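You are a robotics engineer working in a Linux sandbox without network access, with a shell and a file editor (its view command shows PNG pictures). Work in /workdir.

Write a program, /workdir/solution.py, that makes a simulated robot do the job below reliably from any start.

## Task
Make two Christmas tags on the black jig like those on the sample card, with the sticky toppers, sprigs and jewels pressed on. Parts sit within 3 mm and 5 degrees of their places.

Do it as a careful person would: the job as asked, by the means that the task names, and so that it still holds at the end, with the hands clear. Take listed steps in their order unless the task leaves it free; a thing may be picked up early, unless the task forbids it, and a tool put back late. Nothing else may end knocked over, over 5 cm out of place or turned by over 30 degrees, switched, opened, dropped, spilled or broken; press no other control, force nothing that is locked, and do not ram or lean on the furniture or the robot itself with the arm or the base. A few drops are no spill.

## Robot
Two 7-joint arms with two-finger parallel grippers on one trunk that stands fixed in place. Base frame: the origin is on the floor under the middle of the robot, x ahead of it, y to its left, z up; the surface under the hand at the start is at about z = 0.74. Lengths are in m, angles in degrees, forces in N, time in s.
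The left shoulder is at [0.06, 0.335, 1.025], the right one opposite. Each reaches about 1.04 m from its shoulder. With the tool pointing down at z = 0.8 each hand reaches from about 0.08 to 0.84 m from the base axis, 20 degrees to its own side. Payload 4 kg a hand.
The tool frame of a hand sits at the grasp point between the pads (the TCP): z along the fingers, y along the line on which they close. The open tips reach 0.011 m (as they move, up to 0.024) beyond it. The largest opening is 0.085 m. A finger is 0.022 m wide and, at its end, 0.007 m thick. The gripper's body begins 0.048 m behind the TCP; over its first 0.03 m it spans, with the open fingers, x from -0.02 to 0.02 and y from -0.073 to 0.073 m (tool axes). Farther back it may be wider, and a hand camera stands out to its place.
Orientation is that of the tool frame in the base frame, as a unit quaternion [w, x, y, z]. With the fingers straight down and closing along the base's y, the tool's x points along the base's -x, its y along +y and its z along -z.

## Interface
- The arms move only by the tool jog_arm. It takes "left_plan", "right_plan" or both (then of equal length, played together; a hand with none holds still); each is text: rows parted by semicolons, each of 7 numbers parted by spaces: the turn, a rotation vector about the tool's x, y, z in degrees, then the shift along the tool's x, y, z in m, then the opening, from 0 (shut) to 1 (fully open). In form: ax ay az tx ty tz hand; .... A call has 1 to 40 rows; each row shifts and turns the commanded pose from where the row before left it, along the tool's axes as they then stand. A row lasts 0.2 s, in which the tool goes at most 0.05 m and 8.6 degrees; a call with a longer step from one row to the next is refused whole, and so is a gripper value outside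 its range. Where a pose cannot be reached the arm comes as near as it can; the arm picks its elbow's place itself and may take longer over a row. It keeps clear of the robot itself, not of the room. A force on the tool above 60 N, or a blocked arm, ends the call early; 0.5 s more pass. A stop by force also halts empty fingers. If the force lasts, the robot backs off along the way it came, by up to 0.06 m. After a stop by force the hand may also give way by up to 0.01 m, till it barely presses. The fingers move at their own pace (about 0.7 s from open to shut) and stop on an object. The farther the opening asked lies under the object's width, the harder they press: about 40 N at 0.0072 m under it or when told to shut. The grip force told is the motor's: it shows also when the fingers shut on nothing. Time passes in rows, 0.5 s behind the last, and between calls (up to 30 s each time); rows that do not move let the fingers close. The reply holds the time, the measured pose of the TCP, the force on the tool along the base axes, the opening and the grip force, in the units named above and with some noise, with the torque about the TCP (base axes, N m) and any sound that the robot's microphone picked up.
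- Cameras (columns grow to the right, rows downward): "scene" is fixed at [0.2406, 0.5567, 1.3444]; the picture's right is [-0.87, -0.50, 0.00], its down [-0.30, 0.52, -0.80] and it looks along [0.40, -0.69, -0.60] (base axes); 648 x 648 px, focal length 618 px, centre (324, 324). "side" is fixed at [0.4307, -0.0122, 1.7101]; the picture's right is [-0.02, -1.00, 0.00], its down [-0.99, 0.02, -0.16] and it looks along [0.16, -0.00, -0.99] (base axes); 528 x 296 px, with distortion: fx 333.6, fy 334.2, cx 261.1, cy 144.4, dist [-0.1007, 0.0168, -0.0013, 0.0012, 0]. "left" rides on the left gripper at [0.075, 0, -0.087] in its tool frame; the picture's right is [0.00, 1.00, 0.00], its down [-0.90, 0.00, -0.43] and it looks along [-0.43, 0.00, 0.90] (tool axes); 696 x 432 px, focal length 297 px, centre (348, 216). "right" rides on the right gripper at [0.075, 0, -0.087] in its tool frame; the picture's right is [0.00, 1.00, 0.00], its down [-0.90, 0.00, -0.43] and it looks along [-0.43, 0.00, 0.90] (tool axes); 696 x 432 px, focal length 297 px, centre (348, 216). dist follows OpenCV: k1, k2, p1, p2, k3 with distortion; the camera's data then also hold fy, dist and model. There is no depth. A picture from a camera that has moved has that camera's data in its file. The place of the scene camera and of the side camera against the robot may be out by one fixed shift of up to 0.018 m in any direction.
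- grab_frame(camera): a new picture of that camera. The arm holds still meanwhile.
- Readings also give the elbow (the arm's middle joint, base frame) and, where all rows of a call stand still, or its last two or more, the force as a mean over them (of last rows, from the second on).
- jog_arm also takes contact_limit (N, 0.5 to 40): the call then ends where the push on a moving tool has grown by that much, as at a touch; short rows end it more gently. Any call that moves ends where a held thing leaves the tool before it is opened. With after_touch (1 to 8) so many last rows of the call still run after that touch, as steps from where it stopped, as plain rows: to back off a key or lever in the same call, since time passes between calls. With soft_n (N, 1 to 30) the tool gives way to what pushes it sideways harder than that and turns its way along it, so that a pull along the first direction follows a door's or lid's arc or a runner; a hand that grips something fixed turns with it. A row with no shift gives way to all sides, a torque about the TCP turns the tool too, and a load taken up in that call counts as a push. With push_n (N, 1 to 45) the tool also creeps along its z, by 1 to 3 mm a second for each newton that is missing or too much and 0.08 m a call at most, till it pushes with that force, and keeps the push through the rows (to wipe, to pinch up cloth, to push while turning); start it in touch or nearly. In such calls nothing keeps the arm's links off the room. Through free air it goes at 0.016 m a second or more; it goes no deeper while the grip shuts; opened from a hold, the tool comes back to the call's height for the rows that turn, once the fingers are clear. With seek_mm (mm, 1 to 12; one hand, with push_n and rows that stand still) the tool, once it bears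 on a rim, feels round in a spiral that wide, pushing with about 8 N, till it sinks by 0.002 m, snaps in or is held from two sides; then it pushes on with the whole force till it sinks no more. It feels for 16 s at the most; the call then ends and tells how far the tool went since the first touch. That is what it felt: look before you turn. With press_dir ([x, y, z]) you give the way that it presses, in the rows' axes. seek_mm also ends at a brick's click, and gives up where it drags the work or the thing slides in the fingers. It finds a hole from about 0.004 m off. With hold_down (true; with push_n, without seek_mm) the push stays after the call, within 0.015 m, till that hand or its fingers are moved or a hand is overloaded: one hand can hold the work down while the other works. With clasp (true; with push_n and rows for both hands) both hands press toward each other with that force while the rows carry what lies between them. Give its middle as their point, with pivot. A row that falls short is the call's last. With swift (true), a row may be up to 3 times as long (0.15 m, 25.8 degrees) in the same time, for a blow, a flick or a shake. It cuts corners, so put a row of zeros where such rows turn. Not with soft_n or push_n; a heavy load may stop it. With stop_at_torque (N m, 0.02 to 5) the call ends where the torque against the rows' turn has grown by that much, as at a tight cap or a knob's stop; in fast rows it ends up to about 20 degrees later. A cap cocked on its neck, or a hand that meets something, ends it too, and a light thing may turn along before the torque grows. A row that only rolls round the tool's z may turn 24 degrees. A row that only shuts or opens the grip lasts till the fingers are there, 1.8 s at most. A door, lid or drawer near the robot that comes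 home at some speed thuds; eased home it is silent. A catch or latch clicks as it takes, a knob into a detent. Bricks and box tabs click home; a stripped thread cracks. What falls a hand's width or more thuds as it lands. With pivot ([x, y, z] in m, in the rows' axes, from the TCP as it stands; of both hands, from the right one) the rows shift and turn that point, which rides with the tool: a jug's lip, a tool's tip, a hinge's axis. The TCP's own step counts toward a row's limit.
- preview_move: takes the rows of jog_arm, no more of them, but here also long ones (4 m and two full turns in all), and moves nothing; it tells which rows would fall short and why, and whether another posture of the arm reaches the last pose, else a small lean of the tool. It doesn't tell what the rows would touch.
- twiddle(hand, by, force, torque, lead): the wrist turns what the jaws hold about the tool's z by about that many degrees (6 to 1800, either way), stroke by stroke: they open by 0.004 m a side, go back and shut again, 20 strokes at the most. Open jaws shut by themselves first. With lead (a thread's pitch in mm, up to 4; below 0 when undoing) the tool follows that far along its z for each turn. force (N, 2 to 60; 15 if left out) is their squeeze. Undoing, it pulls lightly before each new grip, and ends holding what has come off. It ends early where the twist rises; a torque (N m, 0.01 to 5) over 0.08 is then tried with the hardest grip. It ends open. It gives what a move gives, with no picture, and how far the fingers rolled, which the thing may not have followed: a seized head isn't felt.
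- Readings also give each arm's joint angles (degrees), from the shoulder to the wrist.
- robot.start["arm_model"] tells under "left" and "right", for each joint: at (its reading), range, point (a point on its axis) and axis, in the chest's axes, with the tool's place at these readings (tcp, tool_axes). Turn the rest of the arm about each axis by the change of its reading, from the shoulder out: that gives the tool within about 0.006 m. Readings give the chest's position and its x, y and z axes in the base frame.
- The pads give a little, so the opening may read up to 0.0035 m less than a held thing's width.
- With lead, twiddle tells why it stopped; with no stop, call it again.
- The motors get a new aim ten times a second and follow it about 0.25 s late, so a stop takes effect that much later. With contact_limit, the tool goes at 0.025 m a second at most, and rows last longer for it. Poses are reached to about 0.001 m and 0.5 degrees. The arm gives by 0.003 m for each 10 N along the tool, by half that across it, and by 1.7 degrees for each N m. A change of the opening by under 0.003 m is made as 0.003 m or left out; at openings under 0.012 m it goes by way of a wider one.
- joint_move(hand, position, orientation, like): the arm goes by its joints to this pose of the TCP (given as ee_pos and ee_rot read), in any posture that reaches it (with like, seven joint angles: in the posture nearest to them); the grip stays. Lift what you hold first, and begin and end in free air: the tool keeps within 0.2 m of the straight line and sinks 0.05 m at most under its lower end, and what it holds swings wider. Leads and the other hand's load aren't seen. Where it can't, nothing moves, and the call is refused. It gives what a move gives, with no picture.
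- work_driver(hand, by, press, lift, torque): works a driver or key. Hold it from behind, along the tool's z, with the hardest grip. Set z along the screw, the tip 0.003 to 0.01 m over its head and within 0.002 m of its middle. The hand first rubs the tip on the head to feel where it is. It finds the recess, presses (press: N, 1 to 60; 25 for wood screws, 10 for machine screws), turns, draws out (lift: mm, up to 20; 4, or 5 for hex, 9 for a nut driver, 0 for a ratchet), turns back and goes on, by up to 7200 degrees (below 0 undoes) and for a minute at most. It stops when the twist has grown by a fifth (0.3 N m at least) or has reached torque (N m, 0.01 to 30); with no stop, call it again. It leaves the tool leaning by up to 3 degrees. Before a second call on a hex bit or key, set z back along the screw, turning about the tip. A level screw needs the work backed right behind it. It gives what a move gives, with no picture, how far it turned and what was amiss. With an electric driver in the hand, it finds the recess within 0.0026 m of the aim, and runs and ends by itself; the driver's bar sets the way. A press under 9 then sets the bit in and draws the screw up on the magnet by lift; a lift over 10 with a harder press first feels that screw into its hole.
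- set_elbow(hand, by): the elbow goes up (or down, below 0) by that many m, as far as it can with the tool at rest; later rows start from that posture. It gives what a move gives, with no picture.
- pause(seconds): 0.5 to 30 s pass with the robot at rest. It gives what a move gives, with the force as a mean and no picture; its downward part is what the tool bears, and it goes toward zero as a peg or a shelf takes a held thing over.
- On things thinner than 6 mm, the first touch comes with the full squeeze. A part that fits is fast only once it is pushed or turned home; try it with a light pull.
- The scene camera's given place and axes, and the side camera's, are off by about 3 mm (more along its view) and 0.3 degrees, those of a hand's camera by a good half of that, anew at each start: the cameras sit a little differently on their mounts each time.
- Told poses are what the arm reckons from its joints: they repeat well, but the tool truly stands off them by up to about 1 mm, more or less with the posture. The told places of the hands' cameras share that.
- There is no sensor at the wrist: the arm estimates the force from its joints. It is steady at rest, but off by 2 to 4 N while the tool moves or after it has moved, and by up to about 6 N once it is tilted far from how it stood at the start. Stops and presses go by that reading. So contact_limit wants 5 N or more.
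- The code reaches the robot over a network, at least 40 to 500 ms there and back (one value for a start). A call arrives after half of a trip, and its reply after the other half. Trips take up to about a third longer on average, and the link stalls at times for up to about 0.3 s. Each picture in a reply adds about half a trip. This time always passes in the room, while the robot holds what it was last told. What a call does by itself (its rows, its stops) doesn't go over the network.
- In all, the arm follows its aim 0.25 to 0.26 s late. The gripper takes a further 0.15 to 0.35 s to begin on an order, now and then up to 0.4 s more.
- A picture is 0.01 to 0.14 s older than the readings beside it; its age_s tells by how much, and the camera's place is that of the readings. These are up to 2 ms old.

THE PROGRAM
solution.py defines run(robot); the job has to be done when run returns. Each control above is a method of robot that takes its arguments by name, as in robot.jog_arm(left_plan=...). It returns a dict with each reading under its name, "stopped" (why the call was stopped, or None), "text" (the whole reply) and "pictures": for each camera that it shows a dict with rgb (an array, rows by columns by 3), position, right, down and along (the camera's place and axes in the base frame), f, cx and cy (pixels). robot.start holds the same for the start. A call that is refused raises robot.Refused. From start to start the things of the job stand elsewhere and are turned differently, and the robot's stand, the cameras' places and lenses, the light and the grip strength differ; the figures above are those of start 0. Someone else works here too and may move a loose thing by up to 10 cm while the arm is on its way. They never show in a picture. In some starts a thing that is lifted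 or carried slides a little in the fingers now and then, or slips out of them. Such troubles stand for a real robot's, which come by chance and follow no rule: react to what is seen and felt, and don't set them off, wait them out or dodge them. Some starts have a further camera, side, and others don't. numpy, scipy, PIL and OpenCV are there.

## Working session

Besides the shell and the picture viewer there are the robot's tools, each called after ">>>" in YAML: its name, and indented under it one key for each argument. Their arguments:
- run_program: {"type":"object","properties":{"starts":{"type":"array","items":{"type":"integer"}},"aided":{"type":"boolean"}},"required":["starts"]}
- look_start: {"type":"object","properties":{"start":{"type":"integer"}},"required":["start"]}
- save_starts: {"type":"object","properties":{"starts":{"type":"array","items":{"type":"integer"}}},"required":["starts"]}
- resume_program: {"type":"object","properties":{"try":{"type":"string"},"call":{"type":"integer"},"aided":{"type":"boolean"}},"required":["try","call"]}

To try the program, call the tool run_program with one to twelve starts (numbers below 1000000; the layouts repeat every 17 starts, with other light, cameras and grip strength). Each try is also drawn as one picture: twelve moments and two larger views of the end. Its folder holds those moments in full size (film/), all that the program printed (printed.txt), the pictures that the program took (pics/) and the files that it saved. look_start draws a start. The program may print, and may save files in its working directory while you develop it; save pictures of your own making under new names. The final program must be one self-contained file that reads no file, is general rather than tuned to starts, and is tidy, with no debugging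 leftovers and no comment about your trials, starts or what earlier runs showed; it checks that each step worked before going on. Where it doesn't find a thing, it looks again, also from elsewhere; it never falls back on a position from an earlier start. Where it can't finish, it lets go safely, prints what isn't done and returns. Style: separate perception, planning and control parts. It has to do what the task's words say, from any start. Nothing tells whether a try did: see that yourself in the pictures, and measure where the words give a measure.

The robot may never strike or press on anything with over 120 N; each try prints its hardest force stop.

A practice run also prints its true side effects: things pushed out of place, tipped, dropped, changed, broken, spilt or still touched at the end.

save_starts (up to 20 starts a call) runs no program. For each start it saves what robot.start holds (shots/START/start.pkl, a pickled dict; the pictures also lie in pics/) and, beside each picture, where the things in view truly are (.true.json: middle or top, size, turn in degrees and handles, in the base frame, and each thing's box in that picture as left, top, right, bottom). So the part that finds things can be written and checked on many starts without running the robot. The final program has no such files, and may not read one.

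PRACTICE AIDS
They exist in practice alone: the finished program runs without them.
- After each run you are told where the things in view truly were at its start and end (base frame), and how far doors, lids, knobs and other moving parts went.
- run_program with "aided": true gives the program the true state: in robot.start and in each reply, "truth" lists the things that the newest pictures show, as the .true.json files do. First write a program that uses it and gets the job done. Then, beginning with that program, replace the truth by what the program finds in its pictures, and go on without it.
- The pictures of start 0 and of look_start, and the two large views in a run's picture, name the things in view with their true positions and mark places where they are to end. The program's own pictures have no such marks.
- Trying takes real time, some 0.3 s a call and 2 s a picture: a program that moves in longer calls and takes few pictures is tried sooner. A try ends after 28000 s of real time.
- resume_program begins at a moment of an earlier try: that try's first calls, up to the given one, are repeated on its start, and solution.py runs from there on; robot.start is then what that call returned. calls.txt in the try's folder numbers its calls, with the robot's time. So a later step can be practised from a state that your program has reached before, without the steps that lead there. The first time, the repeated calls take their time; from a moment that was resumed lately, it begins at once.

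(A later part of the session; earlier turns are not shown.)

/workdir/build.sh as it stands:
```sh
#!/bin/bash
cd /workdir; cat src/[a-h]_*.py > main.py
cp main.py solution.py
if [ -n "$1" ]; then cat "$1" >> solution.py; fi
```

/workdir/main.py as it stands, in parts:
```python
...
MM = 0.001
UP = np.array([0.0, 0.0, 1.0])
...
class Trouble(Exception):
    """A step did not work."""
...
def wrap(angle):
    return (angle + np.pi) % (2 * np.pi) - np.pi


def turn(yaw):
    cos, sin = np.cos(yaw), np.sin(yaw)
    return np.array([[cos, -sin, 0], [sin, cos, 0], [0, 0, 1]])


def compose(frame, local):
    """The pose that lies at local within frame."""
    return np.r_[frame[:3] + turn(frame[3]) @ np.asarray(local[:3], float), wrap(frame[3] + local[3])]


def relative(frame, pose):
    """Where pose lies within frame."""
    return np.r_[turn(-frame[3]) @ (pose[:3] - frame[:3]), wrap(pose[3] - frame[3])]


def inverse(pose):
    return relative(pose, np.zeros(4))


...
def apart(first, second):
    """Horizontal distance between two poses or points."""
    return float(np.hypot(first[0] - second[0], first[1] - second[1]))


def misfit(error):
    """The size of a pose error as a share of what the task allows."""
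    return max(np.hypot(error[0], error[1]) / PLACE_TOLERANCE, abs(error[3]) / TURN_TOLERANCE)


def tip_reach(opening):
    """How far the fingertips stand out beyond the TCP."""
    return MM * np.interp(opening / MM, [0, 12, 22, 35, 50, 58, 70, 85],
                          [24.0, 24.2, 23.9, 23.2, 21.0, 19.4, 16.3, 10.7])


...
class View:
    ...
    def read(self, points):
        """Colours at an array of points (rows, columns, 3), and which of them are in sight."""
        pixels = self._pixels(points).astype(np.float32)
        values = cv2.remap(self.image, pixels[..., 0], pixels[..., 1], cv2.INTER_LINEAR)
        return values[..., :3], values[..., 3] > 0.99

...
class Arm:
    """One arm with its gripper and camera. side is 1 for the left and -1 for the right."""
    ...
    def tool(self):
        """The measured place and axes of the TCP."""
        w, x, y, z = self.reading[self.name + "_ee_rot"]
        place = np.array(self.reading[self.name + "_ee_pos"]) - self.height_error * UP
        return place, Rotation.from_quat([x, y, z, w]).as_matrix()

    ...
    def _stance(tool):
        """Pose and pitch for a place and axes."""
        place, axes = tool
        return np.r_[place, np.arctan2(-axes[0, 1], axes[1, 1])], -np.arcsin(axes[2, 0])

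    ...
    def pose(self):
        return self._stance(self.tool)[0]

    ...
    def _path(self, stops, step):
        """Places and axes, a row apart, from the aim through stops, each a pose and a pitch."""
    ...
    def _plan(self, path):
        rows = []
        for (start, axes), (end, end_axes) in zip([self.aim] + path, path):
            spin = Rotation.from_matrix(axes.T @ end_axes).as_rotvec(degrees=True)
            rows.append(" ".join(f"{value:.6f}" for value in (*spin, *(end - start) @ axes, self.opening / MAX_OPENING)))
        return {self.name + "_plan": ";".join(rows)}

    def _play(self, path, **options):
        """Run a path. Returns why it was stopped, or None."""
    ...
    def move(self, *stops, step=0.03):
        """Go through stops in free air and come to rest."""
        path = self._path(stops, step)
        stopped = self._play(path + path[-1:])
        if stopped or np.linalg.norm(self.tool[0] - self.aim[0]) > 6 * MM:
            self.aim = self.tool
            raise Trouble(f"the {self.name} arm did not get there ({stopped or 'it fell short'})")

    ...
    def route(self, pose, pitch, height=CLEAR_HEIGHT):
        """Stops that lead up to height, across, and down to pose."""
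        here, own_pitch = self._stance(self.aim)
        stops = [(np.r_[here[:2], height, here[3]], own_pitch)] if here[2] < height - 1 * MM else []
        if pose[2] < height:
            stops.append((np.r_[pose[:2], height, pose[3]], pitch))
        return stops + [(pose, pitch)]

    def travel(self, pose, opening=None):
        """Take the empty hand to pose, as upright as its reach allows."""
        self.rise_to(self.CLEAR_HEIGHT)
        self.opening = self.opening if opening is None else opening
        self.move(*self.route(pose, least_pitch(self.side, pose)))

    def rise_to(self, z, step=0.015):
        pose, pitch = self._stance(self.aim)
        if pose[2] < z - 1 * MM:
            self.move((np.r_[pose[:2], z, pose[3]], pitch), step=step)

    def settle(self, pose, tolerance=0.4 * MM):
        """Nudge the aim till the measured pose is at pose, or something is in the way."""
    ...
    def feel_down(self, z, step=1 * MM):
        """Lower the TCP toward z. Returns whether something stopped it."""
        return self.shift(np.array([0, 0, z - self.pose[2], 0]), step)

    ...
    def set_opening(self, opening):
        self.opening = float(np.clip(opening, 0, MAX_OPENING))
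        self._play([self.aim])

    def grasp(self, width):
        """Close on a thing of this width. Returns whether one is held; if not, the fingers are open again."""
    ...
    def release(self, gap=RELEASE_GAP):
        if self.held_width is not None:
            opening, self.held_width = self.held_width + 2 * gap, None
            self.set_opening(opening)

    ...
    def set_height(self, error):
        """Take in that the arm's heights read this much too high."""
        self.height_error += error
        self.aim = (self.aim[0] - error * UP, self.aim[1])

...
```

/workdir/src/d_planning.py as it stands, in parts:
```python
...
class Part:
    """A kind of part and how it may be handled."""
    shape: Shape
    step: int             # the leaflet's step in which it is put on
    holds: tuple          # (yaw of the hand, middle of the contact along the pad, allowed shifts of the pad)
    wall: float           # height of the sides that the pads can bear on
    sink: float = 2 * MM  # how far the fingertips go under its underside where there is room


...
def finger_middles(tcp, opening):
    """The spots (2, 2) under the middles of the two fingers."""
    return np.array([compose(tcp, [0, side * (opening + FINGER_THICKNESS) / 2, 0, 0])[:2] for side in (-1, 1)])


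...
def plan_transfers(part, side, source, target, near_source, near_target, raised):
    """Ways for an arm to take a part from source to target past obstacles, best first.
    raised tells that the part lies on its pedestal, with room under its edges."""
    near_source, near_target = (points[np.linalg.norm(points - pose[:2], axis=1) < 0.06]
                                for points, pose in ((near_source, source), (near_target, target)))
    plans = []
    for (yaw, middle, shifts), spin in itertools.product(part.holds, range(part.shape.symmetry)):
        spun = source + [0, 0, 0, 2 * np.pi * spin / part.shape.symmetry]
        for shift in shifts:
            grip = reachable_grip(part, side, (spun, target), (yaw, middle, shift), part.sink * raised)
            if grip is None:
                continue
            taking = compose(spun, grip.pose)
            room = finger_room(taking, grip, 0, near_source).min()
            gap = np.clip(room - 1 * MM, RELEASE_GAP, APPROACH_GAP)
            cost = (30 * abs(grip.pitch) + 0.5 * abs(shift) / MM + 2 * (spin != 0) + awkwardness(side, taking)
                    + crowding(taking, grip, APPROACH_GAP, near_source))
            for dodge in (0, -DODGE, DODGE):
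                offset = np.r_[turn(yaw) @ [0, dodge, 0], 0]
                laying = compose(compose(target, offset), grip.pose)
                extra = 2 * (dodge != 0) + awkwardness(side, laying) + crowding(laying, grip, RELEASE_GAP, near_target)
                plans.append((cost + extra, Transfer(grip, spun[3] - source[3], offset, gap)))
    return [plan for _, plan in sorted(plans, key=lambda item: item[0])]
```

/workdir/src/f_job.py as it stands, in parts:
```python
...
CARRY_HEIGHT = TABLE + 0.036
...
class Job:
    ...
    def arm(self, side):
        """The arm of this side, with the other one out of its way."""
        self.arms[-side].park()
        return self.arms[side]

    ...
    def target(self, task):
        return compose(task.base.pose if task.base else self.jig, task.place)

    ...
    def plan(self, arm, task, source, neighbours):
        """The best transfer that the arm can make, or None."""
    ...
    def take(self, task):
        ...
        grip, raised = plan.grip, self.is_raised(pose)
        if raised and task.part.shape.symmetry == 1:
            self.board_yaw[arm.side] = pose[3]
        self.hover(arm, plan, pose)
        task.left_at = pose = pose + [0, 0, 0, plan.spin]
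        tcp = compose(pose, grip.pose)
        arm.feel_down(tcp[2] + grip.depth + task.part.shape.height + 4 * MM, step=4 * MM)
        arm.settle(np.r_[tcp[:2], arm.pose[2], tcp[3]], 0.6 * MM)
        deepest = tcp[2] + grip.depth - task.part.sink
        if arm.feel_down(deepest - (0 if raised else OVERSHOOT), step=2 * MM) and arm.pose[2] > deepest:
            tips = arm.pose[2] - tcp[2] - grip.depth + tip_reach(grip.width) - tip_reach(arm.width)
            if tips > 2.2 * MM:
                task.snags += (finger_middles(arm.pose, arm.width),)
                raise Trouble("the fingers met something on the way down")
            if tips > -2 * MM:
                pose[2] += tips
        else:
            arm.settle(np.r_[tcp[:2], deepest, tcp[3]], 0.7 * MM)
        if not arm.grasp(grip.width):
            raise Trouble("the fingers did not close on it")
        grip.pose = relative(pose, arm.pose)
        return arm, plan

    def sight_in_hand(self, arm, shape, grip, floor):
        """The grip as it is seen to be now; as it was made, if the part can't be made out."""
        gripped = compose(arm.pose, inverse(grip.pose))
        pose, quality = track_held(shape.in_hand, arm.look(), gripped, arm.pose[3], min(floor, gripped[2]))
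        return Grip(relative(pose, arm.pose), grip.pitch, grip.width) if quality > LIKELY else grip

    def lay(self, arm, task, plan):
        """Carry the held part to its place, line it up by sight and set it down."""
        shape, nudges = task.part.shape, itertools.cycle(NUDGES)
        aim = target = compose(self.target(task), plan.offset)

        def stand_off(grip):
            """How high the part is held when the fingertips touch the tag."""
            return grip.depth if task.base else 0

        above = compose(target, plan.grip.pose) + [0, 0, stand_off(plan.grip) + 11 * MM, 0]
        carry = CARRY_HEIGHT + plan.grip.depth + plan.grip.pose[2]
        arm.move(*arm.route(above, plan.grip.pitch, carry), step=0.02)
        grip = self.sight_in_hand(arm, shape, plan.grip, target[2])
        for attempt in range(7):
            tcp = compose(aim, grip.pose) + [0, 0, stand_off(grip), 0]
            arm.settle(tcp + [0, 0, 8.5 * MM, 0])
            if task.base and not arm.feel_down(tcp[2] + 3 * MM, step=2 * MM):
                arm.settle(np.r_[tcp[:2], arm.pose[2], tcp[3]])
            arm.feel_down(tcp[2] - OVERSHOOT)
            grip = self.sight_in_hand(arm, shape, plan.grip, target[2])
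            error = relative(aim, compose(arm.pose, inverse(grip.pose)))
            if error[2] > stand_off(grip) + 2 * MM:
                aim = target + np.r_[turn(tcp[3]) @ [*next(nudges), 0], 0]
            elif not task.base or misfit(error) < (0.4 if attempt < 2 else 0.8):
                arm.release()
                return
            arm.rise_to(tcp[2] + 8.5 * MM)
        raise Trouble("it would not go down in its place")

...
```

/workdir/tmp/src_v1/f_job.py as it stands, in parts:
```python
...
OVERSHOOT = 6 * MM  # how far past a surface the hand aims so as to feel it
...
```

View /workdir/tmp/m.png

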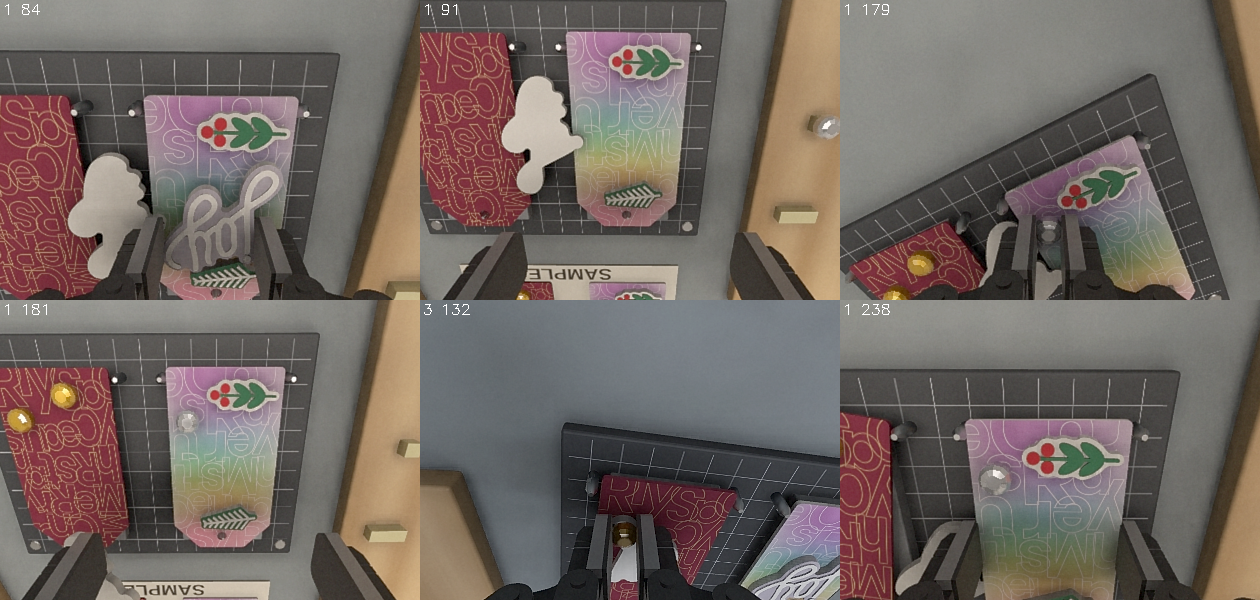

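```bash
cd /workdir && cp -r src tmp/src_v2 && ./py - <<'E'
import re
def sub(f,a,b):
    s=open(f).read(); assert s.count(a)==1,(f,a,s.count(a)); open(f,'w').write(s.replace(a,b))
f='src/d_planning.py'
sub(f,'''    sink: float = 2 * MM  # how far the fingertips go under its underside where there is room
''','''    sink: float = -0.6 * MM  # how far the fingertips may go under its underside; they must stay off glue
''')
sub(f,'''part.sink * raised)''','''part.sink if raised else min(part.sink, 0))''')
f='src/f_job.py'
s=open(f).read()
a=s.index("        deepest = tcp[2] + grip.depth - task.part.sink"); b=s.index("        if not arm.grasp(grip.width):")
s=s[:a]+'''        if raised:
            stopped = arm.feel_down(tcp[2], step=2 * MM)
            excess = (arm.pose[2] - tcp[2]) * stopped
        else:
            stopped = arm.feel_down(tcp[2] - OVERSHOOT)
            lengthening = tip_reach(grip.width) - tip_reach(arm.width)
            excess = arm.pose[2] + lengthening - min(task.part.sink, 0) - tcp[2]
            if stopped and excess > -2.5 * MM:
                pose[2], tcp[2] = pose[2] + excess, tcp[2] + excess
        if excess > 2.2 * MM:
            task.snags += (finger_middles(arm.pose, arm.width),)
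            raise Trouble("the fingers met something on the way down")
        if raised or task.base:
            arm.settle(tcp, 0.5 * MM)
'''+s[b:]
a=s.index("        def stand_off(grip):"); b=s.index("        raise Trouble(\"it would not go down")
s=s[:a]+'''        above = compose(target, plan.grip.pose) + [0, 0, 11 * MM, 0]
        carry = CARRY_HEIGHT + plan.grip.depth + plan.grip.pose[2]
        arm.move(*arm.route(above, plan.grip.pitch, carry), step=0.02)
        grip = self.sight_in_hand(arm, shape, plan.grip, target[2])
        for attempt in range(7):
            tcp = compose(aim, grip.pose)
            arm.settle(tcp + [0, 0, 8.5 * MM, 0])
            if task.base and not arm.feel_down(tcp[2] + 3 * MM, step=2 * MM):
                arm.settle(np.r_[tcp[:2], arm.pose[2], tcp[3]])
            arm.feel_down(tcp[2] - OVERSHOOT)
            grip = self.sight_in_hand(arm, shape, plan.grip, target[2])
            error = relative(aim, compose(arm.pose, inverse(grip.pose)))
            if error[2] > 2 * MM:
                aim = target + np.r_[turn(tcp[3]) @ [*next(nudges), 0], 0]
            elif not task.base or misfit(error) < (0.4 if attempt < 2 else 0.8):
                arm.release()
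                return
            arm.rise_to(tcp[2] + 8.5 * MM)
'''+s[b:]
s=s.replace("compose(self.target(task), plan.offset)\n\n        above","compose(self.target(task), plan.offset)\n        above")
open(f,'w').write(s)
E
cat dev.py > tmp/dev_nopress.py; cat >> tmp/dev_nopress.py <<'E'
Job.press = lambda s, t: None
E
./build.sh tmp/dev_nopress.py; ./py -c "import solution"
```

```text
(no output)
```

>>> run_program:
  starts: [1,3]
  aided: true

```text
start 1: the program ran to its end; ended at 513 s after 339 calls; force stops 0; side effects: none; picture: runs/013_start1/film.png
truly, at the start (base frame, m): thick rainbow tag middle [0.689, 0.242, 0.763], turned -90.0 degrees; white joy topper middle [0.539, 0.209, 0.765], turned -90.0 degrees; fir sprig middle [0.724, 0.171, 0.765], turned -90.0 degrees; berry sprig middle [0.669, 0.17, 0.765], turned -90.0 degrees; silver jewel middle [0.614, 0.169, 0.765], turned -90.0 degrees; thick burgundy tag middle [0.719, -0.196, 0.763], turned -81.0 degrees; gold joy topper middle [0.565, -0.188, 0.765], turned -81.0 degrees; gold jewel middle [0.741, -0.118, 0.765], turned -81.0 degrees; gold jewel middle [0.687, -0.127, 0.765], turned -81.0 degrees; gold jewel middle [0.633, -0.136, 0.765], turned -81.0 degrees; rainbow trimmings board middle [0.624, 0.209, 0.751], turned -90.0 degrees; burgundy trimmings board middle [0.649, -0.174, 0.751], turned -81.0 degrees; letter s block middle [0.595, -0.29, 0.752], turned -85.0 degrees; red album page middle [0.609, 0.38, 0.757], turned -90.0 degrees; letter r block middle [0.595, -0.355, 0.752], turned -88.0 degrees; letter x block middle [0.675, -0.29, 0.752], turned -93.0 degrees
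truly, at the end (base frame, m): thick rainbow tag middle [0.624, 0.068, 0.757], turned -90.0 degrees; white joy topper middle [0.621, 0.068, 0.761], turned -89.0 degrees; fir sprig middle [0.654, 0.072, 0.761], turned -82.0 degrees; berry sprig middle [0.582, 0.077, 0.76], turned -90.0 degrees; silver jewel middle [0.593, 0.05, 0.761], turned 19.0 degrees; thick burgundy tag middle [0.625, -0.018, 0.757], turned -90.0 degrees; gold joy topper middle [0.621, -0.018, 0.761], turned -90.0 degrees; gold jewel middle [0.584, -0.012, 0.761], turned -89.0 degrees; gold jewel middle [0.657, -0.003, 0.761], turned -88.0 degrees; gold jewel middle [0.596, -0.035, 0.761], turned -90.0 degrees; letter r block middle [0.595, -0.355, 0.752], turned -88.0 degrees; red album page middle [0.609, 0.38, 0.757], turned -90.0 degrees; letter s block middle [0.595, -0.29, 0.752], turned -85.0 degrees; red wedge middle [0.675, -0.355, 0.75], turned -90.0 degrees; type holder middle [0.655, -0.48, 0.748], turned -90.0 degrees; letter x block middle [0.675, -0.29, 0.752], turned -93.0 degrees
.1) abs (624.9 -16.2 756.0 0.2) q 0.93 freez 0.5 TRUE 626 -17 z756 yaw 0 tilt 0
      track v67 gold jewel rel (-0.3 -0.9 0.0 0.0) abs (596.0 -34.4 758.0 0.2) q 0.81 TRUE 597 -36 z758 yaw 0 tilt 0
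== gold jewel on the burgundy tag try 1 (656.3 -2.1 758.0 0.2) t 429.5 cpu 76 call 285
      tri (687.4 -125.6 761.1 8.2) q ['0.84', '0.58']
   approach v70 (687.2 -126.6 762.0 8.2) -> (686.8 -125.7 762.0 8.2) grip (0.0 0.0 24.8 -9.0) pitch 0 spin 0 off 0.0 gap 3.5 TRUE 687 -127 z762 yaw 9 tilt 0
   grasp True call 298 want 11.9 got 11.5 force 16.5 at (686.6 -125.5 786.5 -0.7)
      held v71 slide (-0.2 0.7 0.0 0.0) abs (655.8 -1.7 768.5 0.3) q 0.79 TRUE 656 -3 z768 yaw 2 tilt 0
      touch (to 776.5) (655.8 -2.1 782.4 -8.6) [-0.2, -1.1, -0.6]
      held v72 slide (0.2 0.6 0.0 0.0) abs (656.3 -1.7 757.9 0.3) q 0.97 TRUE 657 -3 z758 yaw 2 tilt 0
      track v73 burgundy tag rel (-0.4 0.1 0.0 0.0) abs (624.6 -16.8 756.0 0.3) q 0.95 freez -0.1 TRUE 625 -18 z756 yaw 0 tilt 0
      track v73 gold jewel rel (0.8 0.8 0.0 0.0) abs (656.7 -1.7 758.0 0.3) q 0.91 TRUE 657 -3 z758 yaw 2 tilt 0
      track v74 burgundy tag rel (-0.4 0.0 0.0 0.0) abs (624.6 -16.9 756.0 0.3) q 0.97 freez -0.2 TRUE 625 -18 z756 yaw 0 tilt 0
      track v74 gold jewel rel (0.8 0.8 0.0 0.0) abs (656.7 -1.8 758.0 0.3) q 0.88 TRUE 657 -3 z758 yaw 2 tilt 0
== silver jewel on the rainbow tag try 1 (593.8 50.9 758.0 0.6) t 465.9 cpu 83 call 311
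      tri (614.7 169.8 761.0 0.4) q ['1.00', '1.00']
   approach v77 (614.3 169.6 762.0 0.4) -> (614.2 169.7 762.0 0.4) grip (0.0 0.0 24.8 126.0) pitch 0 spin 252 off 0.7 gap 3.5 TRUE 614 169 z762 yaw 0 tilt 0
   grasp True call 326 want 11.9 got 11.5 force 17.3 at (613.7 169.9 786.7 18.4)
      held v78 slide (-0.2 0.1 0.0 0.0) abs (593.5 50.3 769.4 0.8) q 0.95 TRUE 593 50 z770 yaw 109 tilt 0
      touch (to 776.7) (594.2 50.1 782.4 126.3) [1.1, -1.0, 0.6]
      held v79 slide (-0.0 0.3 0.0 0.0) abs (594.0 50.5 757.7 0.3) q 0.85 TRUE 594 50 z758 yaw 109 tilt 0
      track v80 rainbow tag rel (-0.5 -0.1 0.0 0.4) abs (624.2 69.0 756.0 0.6) q 0.98 freez 0.9 TRUE 624 68 z756 yaw 0 tilt 0
      track v80 silver jewel rel (-0.6 -0.6 0.0 0.0) abs (593.0 50.0 758.0 0.6) q 1.00 TRUE 593 50 z758 yaw 109 tilt 0
      track v81 rainbow tag rel (-0.5 -0.2 0.0 0.4) abs (624.2 68.9 756.0 0.7) q 0.98 freez 1.1 TRUE 624 68 z756 yaw 0 tilt 0
      track v81 silver jewel rel (-0.6 -0.5 0.0 0.0) abs (593.0 50.0 758.0 0.7) q 1.00 TRUE 593 50 z758 yaw 109 tilt 0
Both tags are made.

start 3: the program ran to its end; ended at 735 s after 360 calls; force stops 0; side effects: none; picture: runs/013_start3/film.png
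truly, at the start (base frame, m): thick rainbow tag middle [0.726, 0.254, 0.763], turned -86.0 degrees; white joy topper middle [0.579, 0.211, 0.765], turned -86.0 degrees; fir sprig middle [0.766, 0.184, 0.765], turned -86.0 degrees; berry sprig middle [0.711, 0.18, 0.765], turned -86.0 degrees; silver jewel middle [0.656, 0.176, 0.765], turned -86.0 degrees; thick burgundy tag middle [0.793, -0.191, 0.763], turned -85.0 degrees; gold joy topper middle [0.641, -0.172, 0.765], turned -85.0 degrees; gold jewel middle [0.822, -0.116, 0.765], turned -85.0 degrees; gold jewel middle [0.767, -0.121, 0.765], turned -85.0 degrees; gold jewel middle [0.712, -0.126, 0.765], turned -85.0 degrees; letter s block middle [0.595, -0.29, 0.752], turned -85.0 degrees; letter x block middle [0.675, -0.29, 0.752], turned -93.0 degrees; letter r block middle [0.595, -0.355, 0.752], turned -88.0 degrees; burgundy trimmings board middle [0.726, -0.164, 0.751], turned -85.0 degrees; red wedge middle [0.675, -0.355, 0.75], turned -90.0 degrees; rainbow trimmings board middle [0.664, 0.217, 0.751], turned -86.0 degrees
truly, at the end (base frame, m): thick rainbow tag middle [0.625, 0.069, 0.757], turned -90.0 degrees; white joy topper middle [0.621, 0.068, 0.76], turned -90.0 degrees; fir sprig middle [0.656, 0.072, 0.761], turned -82.0 degrees; berry sprig middle [0.585, 0.077, 0.761], turned -90.0 degrees; silver jewel middle [0.594, 0.05, 0.761], turned 53.0 degrees; thick burgundy tag middle [0.626, -0.017, 0.757], turned -90.0 degrees; gold joy topper middle [0.622, -0.018, 0.761], turned -90.0 degrees; gold jewel middle [0.822, -0.116, 0.765], turned -85.0 degrees; gold jewel middle [0.585, -0.012, 0.761], turned -89.0 degrees; gold jewel middle [0.596, -0.035, 0.761], turned -89.0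 degrees; letter r block middle [0.595, -0.355, 0.752], turned -88.0 degrees; red album page middle [0.609, 0.38, 0.757], turned -90.0 degrees; letter s block middle [0.595, -0.29, 0.752], turned -85.0 degrees; red wedge middle [0.675, -0.355, 0.75], turned -90.0 degrees; type holder middle [0.655, -0.48, 0.748], turned -90.0 degrees; gold album cover middle [0.695, 0.38, 0.757], turned -90.0 degrees
756 yaw 0 tilt 0
      track v66 gold jewel rel (-0.1 -0.2 0.0 0.0) abs (584.8 -12.2 758.0 0.1) q 0.75 TRUE 585 -12 z758 yaw 1 tilt 0
== gold jewel on the burgundy tag try 1 (657.0 -3.8 758.0 0.1) t 430.1 cpu 86 call 267
   approach v67 (821.5 -116.8 762.0 4.1) -> None TRUE 822 -116 z762 yaw 5 tilt 0
      tri (673.3 417.0 755.4 4.1) q ['0.50', '0.50']
   approach v75 (673.4 404.7 762.0 4.1) -> None TRUE 585 -12 z758 yaw 1 tilt 0
gold jewel on the burgundy tag: it was not found within reach
== gold jewel on the burgundy tag try 4 (657.0 -3.8 758.0 0.1) t 515.1 cpu 146 call 288
   approach v76 (821.4 -116.9 762.0 4.1) -> None TRUE 822 -116 z762 yaw 5 tilt 0
   approach v83 (720.9 398.3 740.0 4.1) -> None TRUE 585 -12 z758 yaw 1 tilt 0
      tri (674.7 417.1 753.6 4.1) q ['0.55', '0.42']
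   approach v85 (673.2 404.3 762.0 4.1) -> None TRUE 585 -12 z758 yaw 1 tilt 0
gold jewel on the burgundy tag: it was not found within reach
== gold jewel on the burgundy tag try 7 (657.0 -3.8 758.0 0.1) t 608.1 cpu 209 call 313
   approach v86 (821.7 -116.8 762.0 4.1) -> None TRUE 822 -116 z762 yaw 5 tilt 0
      tri (673.8 417.1 754.1 4.1) q ['0.53', '0.46']
   approach v94 (673.0 404.5 762.0 4.1) -> None TRUE 585 -12 z758 yaw 1 tilt 0
gold jewel on the burgundy tag: it was not found within reach
== silver jewel on the rainbow tag try 1 (593.9 50.8 758.0 -0.2) t 692.6 cpu 265 call 335
      tri (656.4 176.9 761.5 3.7) q ['1.00', '1.00']
   approach v97 (655.9 175.9 762.0 3.7) -> (656.0 177.2 762.0 3.7) grip (0.0 0.0 24.8 126.0) pitch 0 spin 216 off 0.7 gap 3.5 TRUE 656 177 z762 yaw 4 tilt 0
   grasp True call 346 want 11.9 got 11.6 force 19.0 at (656.4 177.0 786.4 -14.4)
      held v98 slide (0.1 0.1 0.0 0.0) abs (593.5 50.2 770.7 -0.4) q 0.92 TRUE 594 51 z771 yaw 143 tilt 0
      touch (to 776.4) (593.7 50.2 782.6 125.9) [-1.7, 1.5, -3.5]
      held v99 slide (0.2 0.3 0.0 0.0) abs (593.6 49.8 758.2 -0.0) q 0.87 TRUE 594 50 z758 yaw 144 tilt 0
      track v100 rainbow tag rel (-0.2 0.6 0.0 -0.4) abs (624.3 68.9 756.0 -0.2) q 0.98 freez 0.6 TRUE 625 69 z756 yaw 0 tilt 0
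      track v100 silver jewel rel (-0.4 -0.5 0.0 0.0) abs (593.3 50.4 758.0 -0.2) q 0.94 TRUE 594 50 z758 yaw 143 tilt 0
      track v101 rainbow tag rel (-0.2 0.6 0.0 -0.4) abs (624.3 68.9 756.0 -0.3) q 0.98 freez 0.6 TRUE 625 69 z756 yaw 0 tilt 0
      track v101 silver jewel rel (-0.3 -0.5 0.0 0.0) abs (593.5 50.4 758.0 -0.3) q 0.97 TRUE 594 50 z758 yaw 143 tilt 0
Not done: gold jewel on the burgundy tag
```

```bash
cd /workdir && grep calib runs/013_start1/printed.txt; tail -2 runs/013_start1/calls.txt; cat > tmp/xlib.py <<'E'

def _f(p): return '(%.1f %.1f %.1f %.1f)' % (*(np.array(p[:3]) * 1e3), np.degrees(wrap(p[3])))
def mkarm(robot, side, h=0.0):
    robot.start.update(robot.pause(seconds=0.5)) if isinstance(robot.start, dict) else None
    arm = Arm(robot, side); arm.set_height(h); return arm
def truth(robot, arm):
    return robot.grab_frame(camera=arm.name)['truth']
def near(ts, name, p):
    c = [t for t in ts if name in t['name']]
    return min(c, key=lambda t: apart(t['centre'], p)) if c else None
def ft(t): return t and '%d %d z%d-%d t%d' % (*(np.array(t['centre'][:2] + t['foot_top_z']) * 1e3).round(), t['tilt'])
def go(arm, p, tol=.0006):
    for i in range(4):
        a = arm._stance(arm.aim)[0]; e = p - arm.pose; e[3] = wrap(e[3])
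        if abs(e[:3]).max() < tol: break
        arm._play(arm._path([(a + e, 0)] * 2, .004))
E
cat > tmp/x2.py <<'E'
def run(robot):
    arm = mkarm(robot, -1, 0.0)
    def lift_test(name, p, width, off, yaw):
        arm.opening = width + 0.006
        tcp = np.array([p[0] + off[0], p[1] + off[1], 0.758 + 0.0012 + tip_reach(width), yaw])
        arm.move(*arm.route(tcp + [0, 0, .009, 0], 0, tcp[2] + .009))
        go(arm, tcp + [0, 0, .009, 0]); go(arm, tcp)
        ok = arm.grasp(width); z0 = arm.pose
        go(arm, z0 + [0, 0, .004, 0]); ts = truth(robot, arm); F = arm.reading['right_wrist_force']
        s = 'lift %s: part %s | tag %s F %s' % (ok, ft(near(ts, name, p)), ft(near(ts, 'thick burg', p)), F)
        arm.feel_down(z0[2] - .0005); arm.release(); arm.rise_to(tcp[2] + .009)
        return s
    def press(name, p, height, force, rows):
        tcp = np.array([p[0], p[1], 0.758 + height + tip_reach(0), 0])
        arm.opening = 0; arm.move((tcp + [0, 0, .006, 0], 0)); arm.set_opening(0)
        arm.feel_down(tcp[2] - .006, step=.002); t0 = arm.reading['clock']
        arm.reading = robot.jog_arm(**arm._plan([arm.aim] * rows), push_n=force)
        F = arm.reading['right_wrist_force']; z1 = arm.pose.copy(); t1 = arm.reading['clock']
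        arm.aim = (arm.tool[0] - F[2] * .0005 * UP, arm.aim[1])
        arm._play(arm._path([(z1 + [0, 0, .002, 0], 0)] * 2, .003)); go(arm, z1 + [0, 0, .003, 0])
        ts = truth(robot, arm)
        return 'press %d: F %s %.1fs z %.1f part %s | tag %s' % (force, F, t1 - t0, z1[2] * 1e3, ft(near(ts, name, p)), ft(near(ts, 'thick burg', p)))
    arm.travel(np.array([.63, -.01, .83, 0]))
    for name, p, width, off, yaw, height, forces in [
            ('gold jewel', (.657, -.003), .012, (0, 0), 0, .0065, [0, 8, 12, 16, 20, 25, 30, 38]),
            ('gold jewel', (.584, -.012), .012, (0, 0), 0, .0065, [0, 10, 14, 18, 30]),
            ('gold joy', (.621, -.018), .0405, (.010, -.004), 0, .0054, [0, 8, 12, 16, 20, 30])]:
        print('==', name, p)
        for force in forces:
            if force: print(press(name, p, height, force, 10))
            t = near(truth(robot, arm), name, p); p = t['centre'][:2] if t and apart(t['centre'], p) < .006 else p
            try: print('      ', lift_test(name, p, width, off, yaw))
            except Trouble as e: print('      trouble', e); arm.release(); arm.rise_to(.80)
E
cat main.py tmp/xlib.py tmp/x2.py > solution.py
```

```text
calib right h -0.4 mount [ 1.3 -0.5  2.5] gains [0.94 1.01 1.06] jig (624.3 26.2 740.0 0.1) t 41.4
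calib left h 0.7 mount [ 2.3 -1.1  2.3] gains [0.94 1.   1.07] jig (624.8 26.1 740.0 0.2) t 77.5
338 509.4 s grab_frame
339 513.3 s jog_arm
```

>>> resume_program:
  try: "013_start1"
  call: 339
  aided: true

```text
start 1: the program crashed; ended at 643 s after 115 calls; force stops 0; side effects: none; picture: runs/014_start1/film.png
truly, at the start (base frame, m): thick rainbow tag middle [0.689, 0.242, 0.763], turned -90.0 degrees; white joy topper middle [0.539, 0.209, 0.765], turned -90.0 degrees; fir sprig middle [0.724, 0.171, 0.765], turned -90.0 degrees; berry sprig middle [0.669, 0.17, 0.765], turned -90.0 degrees; silver jewel middle [0.614, 0.169, 0.765], turned -90.0 degrees; thick burgundy tag middle [0.719, -0.196, 0.763], turned -81.0 degrees; gold joy topper middle [0.565, -0.188, 0.765], turned -81.0 degrees; gold jewel middle [0.741, -0.118, 0.765], turned -81.0 degrees; gold jewel middle [0.687, -0.127, 0.765], turned -81.0 degrees; gold jewel middle [0.633, -0.136, 0.765], turned -81.0 degrees; rainbow trimmings board middle [0.624, 0.209, 0.751], turned -90.0 degrees; burgundy trimmings board middle [0.649, -0.174, 0.751], turned -81.0 degrees; letter s block middle [0.595, -0.29, 0.752], turned -85.0 degrees; red album page middle [0.609, 0.38, 0.757], turned -90.0 degrees; letter r block middle [0.595, -0.355, 0.752], turned -88.0 degrees; letter x block middle [0.675, -0.29, 0.752], turned -93.0 degrees
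truly, at the end (base frame, m): thick rainbow tag middle [0.624, 0.068, 0.757], turned -90.0 degrees; white joy topper middle [0.621, 0.068, 0.761], turned -89.0 degrees; fir sprig middle [0.654, 0.072, 0.761], turned -82.0 degrees; berry sprig middle [0.582, 0.077, 0.76], turned -90.0 degrees; silver jewel middle [0.593, 0.05, 0.761], turned 19.0 degrees; thick burgundy tag middle [0.624, -0.019, 0.757], turned -90.0 degrees; gold joy topper middle [0.621, -0.019, 0.761], turned -90.0 degrees; gold jewel middle [0.584, -0.013, 0.761], turned -89.0 degrees; gold jewel middle [0.656, 0.005, 0.761], turned -88.0 degrees; gold jewel middle [0.593, -0.035, 0.761], turned -93.0 degrees; sample card middle [0.785, 0.025, 0.745], turned -90.0 degrees; burgundy trimmings board middle [0.649, -0.173, 0.751], turned -80.0 degrees; rainbow trimmings board middle [0.624, 0.209, 0.751], turned -90.0 degrees; letter x block middle [0.675, -0.29, 0.752], turned -93.0 degrees; letter s block middle [0.595, -0.29, 0.752], turned -85.0 degrees; joy tag leaflet middle [0.961, 0.042, 0.873], turned -90.0 degrees
== gold jewel (0.657, -0.003)
       lift True: part 657 -4 z762-769 t0 | tag 625 -18 z756-758 t0 F [-1.1, -1.0, -0.1]
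press 8: F [-4.4, -2.6, 7.8] 2.6s z 787.3 part 656 -4 z758-765 t0 | tag 625 -18 z756-758 t0
       lift True: part 656 -5 z763-769 t0 | tag 624 -19 z756-758 t0 F [-1.1, -1.4, -0.6]
press 12: F [-4.5, -3.5, 12.6] 2.6s z 787.4 part 656 -5 z758-764 t0 | tag 624 -19 z756-758 t0
       lift True: part 656 -6 z762-769 t1 | tag 624 -19 z756-758 t0 F [-1.2, -1.5, -0.9]
press 16: F [-5.3, -3.7, 16.1] 2.5s z 787.2 part 656 -6 z758-765 t0 | tag 625 -19 z756-758 t0
       lift True: part 656 -6 z763-769 t1 | tag 625 -19 z756-758 t0 F [-1.4, -0.8, -0.5]
press 20: F [-4.4, -4.6, 19.5] 2.6s z 786.0 part 657 -5 z758-764 t0 | tag 625 -19 z756-758 t0
      trouble the right arm did not get there (it fell short)
press 25: F [-10.9, -7.8, 25.3] 2.6s z 787.0 part 657 -4 z760-767 t1 | tag 625 -18 z756-761 t1
       lift False: part 656 5 z758-764 t0 | tag 624 -19 z756-758 t0 F [-1.8, -2.2, -1.1]
Traceback (most recent call last):
  File "solution.py", line 1583, in run
    if force: print(press(name, p, height, force, 10))
                    ~~~~~^^^^^^^^^^^^^^^^^^^^^^^^^^^^
  File "solution.py", line 1568, in press
    arm.opening = 0; arm.move((tcp + [0, 0, .006, 0], 0)); arm.set_opening(0)
                     ~~~~~~~~^^^^^^^^^^^^^^^^^^^^^^^^^^^^
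  File "solution.py", line 991, in move
    raise Trouble(f"the {self.name} arm did not get there ({stopped or 'it fell short'})")
<run_path>.Trouble: the right arm did not get there (it fell short)
```

```bash
cd /workdir && cat >> tmp/xlib.py <<'E'
class LogRobot:
    def __init__(s, r): s._r = r; s.start = r.start; s.Refused = r.Refused; s.n = 0
    def __getattr__(s, k):
        f = getattr(s._r, k)
        def g(**a):
            r = f(**a); s.n += 1
            h = 'left' if 'left_plan' in a else 'right'
            if k == 'jog_arm':
                rows = a[h + '_plan'].split(';'); tot = np.array([[float(x) for x in row.split()] for row in rows]).sum(0)[3:6] * 1e3
                with open('log.txt', 'a') as o: print(s.n, r['clock'], h, len(rows), [x for x in a if 'plan' not in x], tot.round(1).tolist(), r[h + '_ee_pos'], 'F', r[h + '_wrist_force'], 'w', r[h + '_grip_width'], r[h + '_grip_force'], (r['stopped'] or '')[:90], r.get('sound', ''), file=o)
            return r
        return g
E
cat > tmp/x3.py <<'E'
def run(robot):
    robot = LogRobot(robot)
    arm = mkarm(robot, -1, -0.0004)
    def state(name, p):
        ts = truth(robot, arm); return 'part %s | tag %s F %s' % (ft(near(ts, name, p)), ft(near(ts, 'thick burg', p)), arm.reading['right_wrist_force'])
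    def grip_press(name, p, width, off, forces):
        arm.opening = width + 0.006
        tcp = np.array([p[0] + off[0], p[1] + off[1], 0.758 + 0.0012 + tip_reach(width), 0])
        arm.move(*arm.route(tcp + [0, 0, .009, 0], 0, tcp[2] + .009))
        go(arm, tcp + [0, 0, .009, 0]); go(arm, tcp)
        ok = arm.grasp(width); arm.set_opening(width - 0.0075); z0 = arm.pose
        print('==', name, ok, _f(z0), arm.width, arm.reading['right_grip_force'])
        for force in forces:
            arm.feel_down(z0[2] - .006); zt = arm.pose[2]
            arm.reading = robot.jog_arm(**arm._plan([arm.aim] * 10), push_n=force)
            F = arm.reading['right_wrist_force']; z1 = arm.pose.copy()
            arm.aim = (arm.tool[0] - F[2] * .0005 * UP, arm.aim[1])
            arm._play(arm._path([(z1 + [0, 0, .001, 0], 0)] * 2, .002)); go(arm, z1 + [0, 0, .003, 0])
            print('press', force, F, 'touch %.1f z %.1f' % (zt * 1e3, z1[2] * 1e3), state(name, p))
        arm.feel_down(z0[2] - .006); arm.release(); print('released', state(name, p)); arm.rise_to(tcp[2] + .009); print('up', state(name, p))
    arm.travel(np.array([.63, -.01, .83, 0]))
    grip_press('gold jewel', (.657, -.003), .012, (0, 0), [8, 12, 16, 18, 20, 22, 25, 30])
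    grip_press('gold joy', (.621, -.018), .0405, (.010, -.004), [8, 12, 16, 18, 20, 22, 25, 30])
    grip_press('gold jewel', (.584, -.012), .012, (0, 0), [25, 25])
E
cat main.py tmp/xlib.py tmp/x3.py > solution.py
```

```text
(no output)
```

>>> resume_program:
  try: "013_start1"
  call: 339
  aided: true

```text
start 1: the program ran to its end; ended at 731 s after 166 calls; force stops 0; side effects: none; picture: runs/015_start1/film.png
truly, at the start (base frame, m): thick rainbow tag middle [0.689, 0.242, 0.763], turned -90.0 degrees; white joy topper middle [0.539, 0.209, 0.765], turned -90.0 degrees; fir sprig middle [0.724, 0.171, 0.765], turned -90.0 degrees; berry sprig middle [0.669, 0.17, 0.765], turned -90.0 degrees; silver jewel middle [0.614, 0.169, 0.765], turned -90.0 degrees; thick burgundy tag middle [0.719, -0.196, 0.763], turned -81.0 degrees; gold joy topper middle [0.565, -0.188, 0.765], turned -81.0 degrees; gold jewel middle [0.741, -0.118, 0.765], turned -81.0 degrees; gold jewel middle [0.687, -0.127, 0.765], turned -81.0 degrees; gold jewel middle [0.633, -0.136, 0.765], turned -81.0 degrees; rainbow trimmings board middle [0.624, 0.209, 0.751], turned -90.0 degrees; burgundy trimmings board middle [0.649, -0.174, 0.751], turned -81.0 degrees; letter s block middle [0.595, -0.29, 0.752], turned -85.0 degrees; red album page middle [0.609, 0.38, 0.757], turned -90.0 degrees; letter r block middle [0.595, -0.355, 0.752], turned -88.0 degrees; letter x block middle [0.675, -0.29, 0.752], turned -93.0 degrees
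truly, at the end (base frame, m): thick rainbow tag middle [0.624, 0.068, 0.757], turned -90.0 degrees; white joy topper middle [0.621, 0.068, 0.761], turned -89.0 degrees; fir sprig middle [0.654, 0.072, 0.761], turned -82.0 degrees; berry sprig middle [0.582, 0.077, 0.76], turned -90.0 degrees; silver jewel middle [0.593, 0.05, 0.761], turned 19.0 degrees; thick burgundy tag middle [0.625, -0.018, 0.757], turned -89.0 degrees; gold joy topper middle [0.624, -0.016, 0.76], turned -89.0 degrees; gold jewel middle [0.586, -0.012, 0.761], turned -88.0 degrees; gold jewel middle [0.663, 0.002, 0.761], turned -87.0 degrees; gold jewel middle [0.595, -0.035, 0.761], turned -88.0 degrees; burgundy trimmings board middle [0.649, -0.173, 0.751], turned -80.0 degrees; sample card middle [0.785, 0.025, 0.745], turned -90.0 degrees; rainbow trimmings board middle [0.624, 0.209, 0.751], turned -90.0 degrees; letter s block middle [0.595, -0.29, 0.752], turned -85.0 degrees; letter x block middle [0.675, -0.29, 0.752], turned -93.0 degrees; red album page middle [0.609, 0.38, 0.757], turned -90.0 degrees
9, -1.0, -0.5]
press 16 [-5.4, -4.3, 15.7] touch 783.7 z 782.1 part 659 -3 z762-769 t1 | tag 625 -19 z756-758 t0 F [-1.8, -0.7, -0.9]
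press 18 [-7.4, -4.4, 17.8] touch 782.3 z 782.2 part 660 -2 z761-768 t0 | tag 625 -19 z756-758 t0 F [-2.6, -0.9, -0.5]
press 20 [-7.7, -4.4, 19.7] touch 782.2 z 781.9 part 661 -2 z760-767 t1 | tag 625 -19 z756-758 t0 F [-1.9, -2.0, -1.3]
press 22 [-9.9, -5.0, 21.5] touch 782.3 z 782.0 part 661 -2 z760-767 t0 | tag 625 -18 z756-758 t0 F [-2.1, -1.8, -0.3]
press 25 [-10.5, -7.3, 24.8] touch 782.1 z 781.9 part 663 -1 z761-767 t1 | tag 625 -19 z756-758 t0 F [-0.2, -0.5, -1.1]
press 30 [-11.3, -6.0, 30.4] touch 782.2 z 781.9 part 663 1 z760-767 t1 | tag 625 -18 z756-758 t0 F [-1.4, -3.0, -1.5]
released part 663 1 z758-764 t0 | tag 625 -18 z756-758 t0 F [-1.3, -1.7, -0.2]
up part 663 1 z758-764 t0 | tag 625 -18 z756-758 t0 F [-1.0, -1.7, -0.2]
== gold joy True (630.6 -22.3 782.1 0.1) 0.0408 19.3
press 8 [-4.3, -2.9, 6.7] touch 782.1 z 781.9 part 622 -18 z761-766 t0 | tag 626 -18 z759-761 t0 F [-1.8, -1.6, -1.0]
press 12 [-6.4, -3.3, 12.4] touch 781.9 z 781.8 part 623 -18 z760-766 t0 | tag 626 -18 z758-761 t0 F [-2.3, -0.9, -0.8]
press 16 [-7.9, -5.4, 16.7] touch 782.2 z 782.0 part 623 -18 z761-766 t0 | tag 626 -18 z759-761 t0 F [-2.6, -0.9, -0.8]
press 18 [-8.6, -4.7, 17.9] touch 781.9 z 781.5 part 623 -18 z761-766 t0 | tag 626 -18 z758-761 t0 F [-0.3, -2.1, -0.3]
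press 20 [-9.0, -4.4, 19.7] touch 781.6 z 780.8 part 623 -18 z761-766 t0 | tag 626 -18 z759-761 t0 F [-0.9, -1.9, -1.5]
press 22 [-10.0, -6.1, 21.8] touch 780.7 z 780.4 part 623 -17 z761-766 t0 | tag 626 -17 z759-761 t0 F [-1.7, -1.5, -0.8]
press 25 [-11.4, -7.2, 25.8] touch 780.7 z 780.4 part 623 -17 z761-766 t0 | tag 625 -18 z756-758 t0 F [-1.0, -1.3, -0.5]
press 30 [-11.7, -8.0, 29.9] touch 780.6 z 780.2 part 624 -16 z761-766 t0 | tag 625 -18 z756-758 t0 F [-2.2, -2.1, -0.4]
released part 624 -16 z758-763 t0 | tag 624 -18 z756-758 t0 F [-2.1, -1.2, 0.2]
up part 624 -16 z758-763 t0 | tag 624 -18 z756-758 t0 F [-0.7, -2.8, -0.7]
== gold jewel True (584.3 -12.1 783.3 0.0) 0.012 19.6
press 25 [-7.1, -5.2, 24.9] touch 783.2 z 782.3 part 585 -12 z761-768 t1 | tag 625 -18 z756-758 t0 F [-2.1, -1.8, 0.9]
press 25 [-8.1, -7.3, 24.9] touch 782.5 z 782.2 part 585 -12 z761-768 t0 | tag 625 -18 z756-758 t0 F [-1.8, -1.9, -0.2]
released part 586 -12 z758-764 t0 | tag 625 -18 z756-758 t0 F [-1.1, -1.0, -0.8]
up part 586 -12 z758-764 t0 | tag 625 -18 z756-758 t0 F [-1.2, -2.3, -0.4]
```

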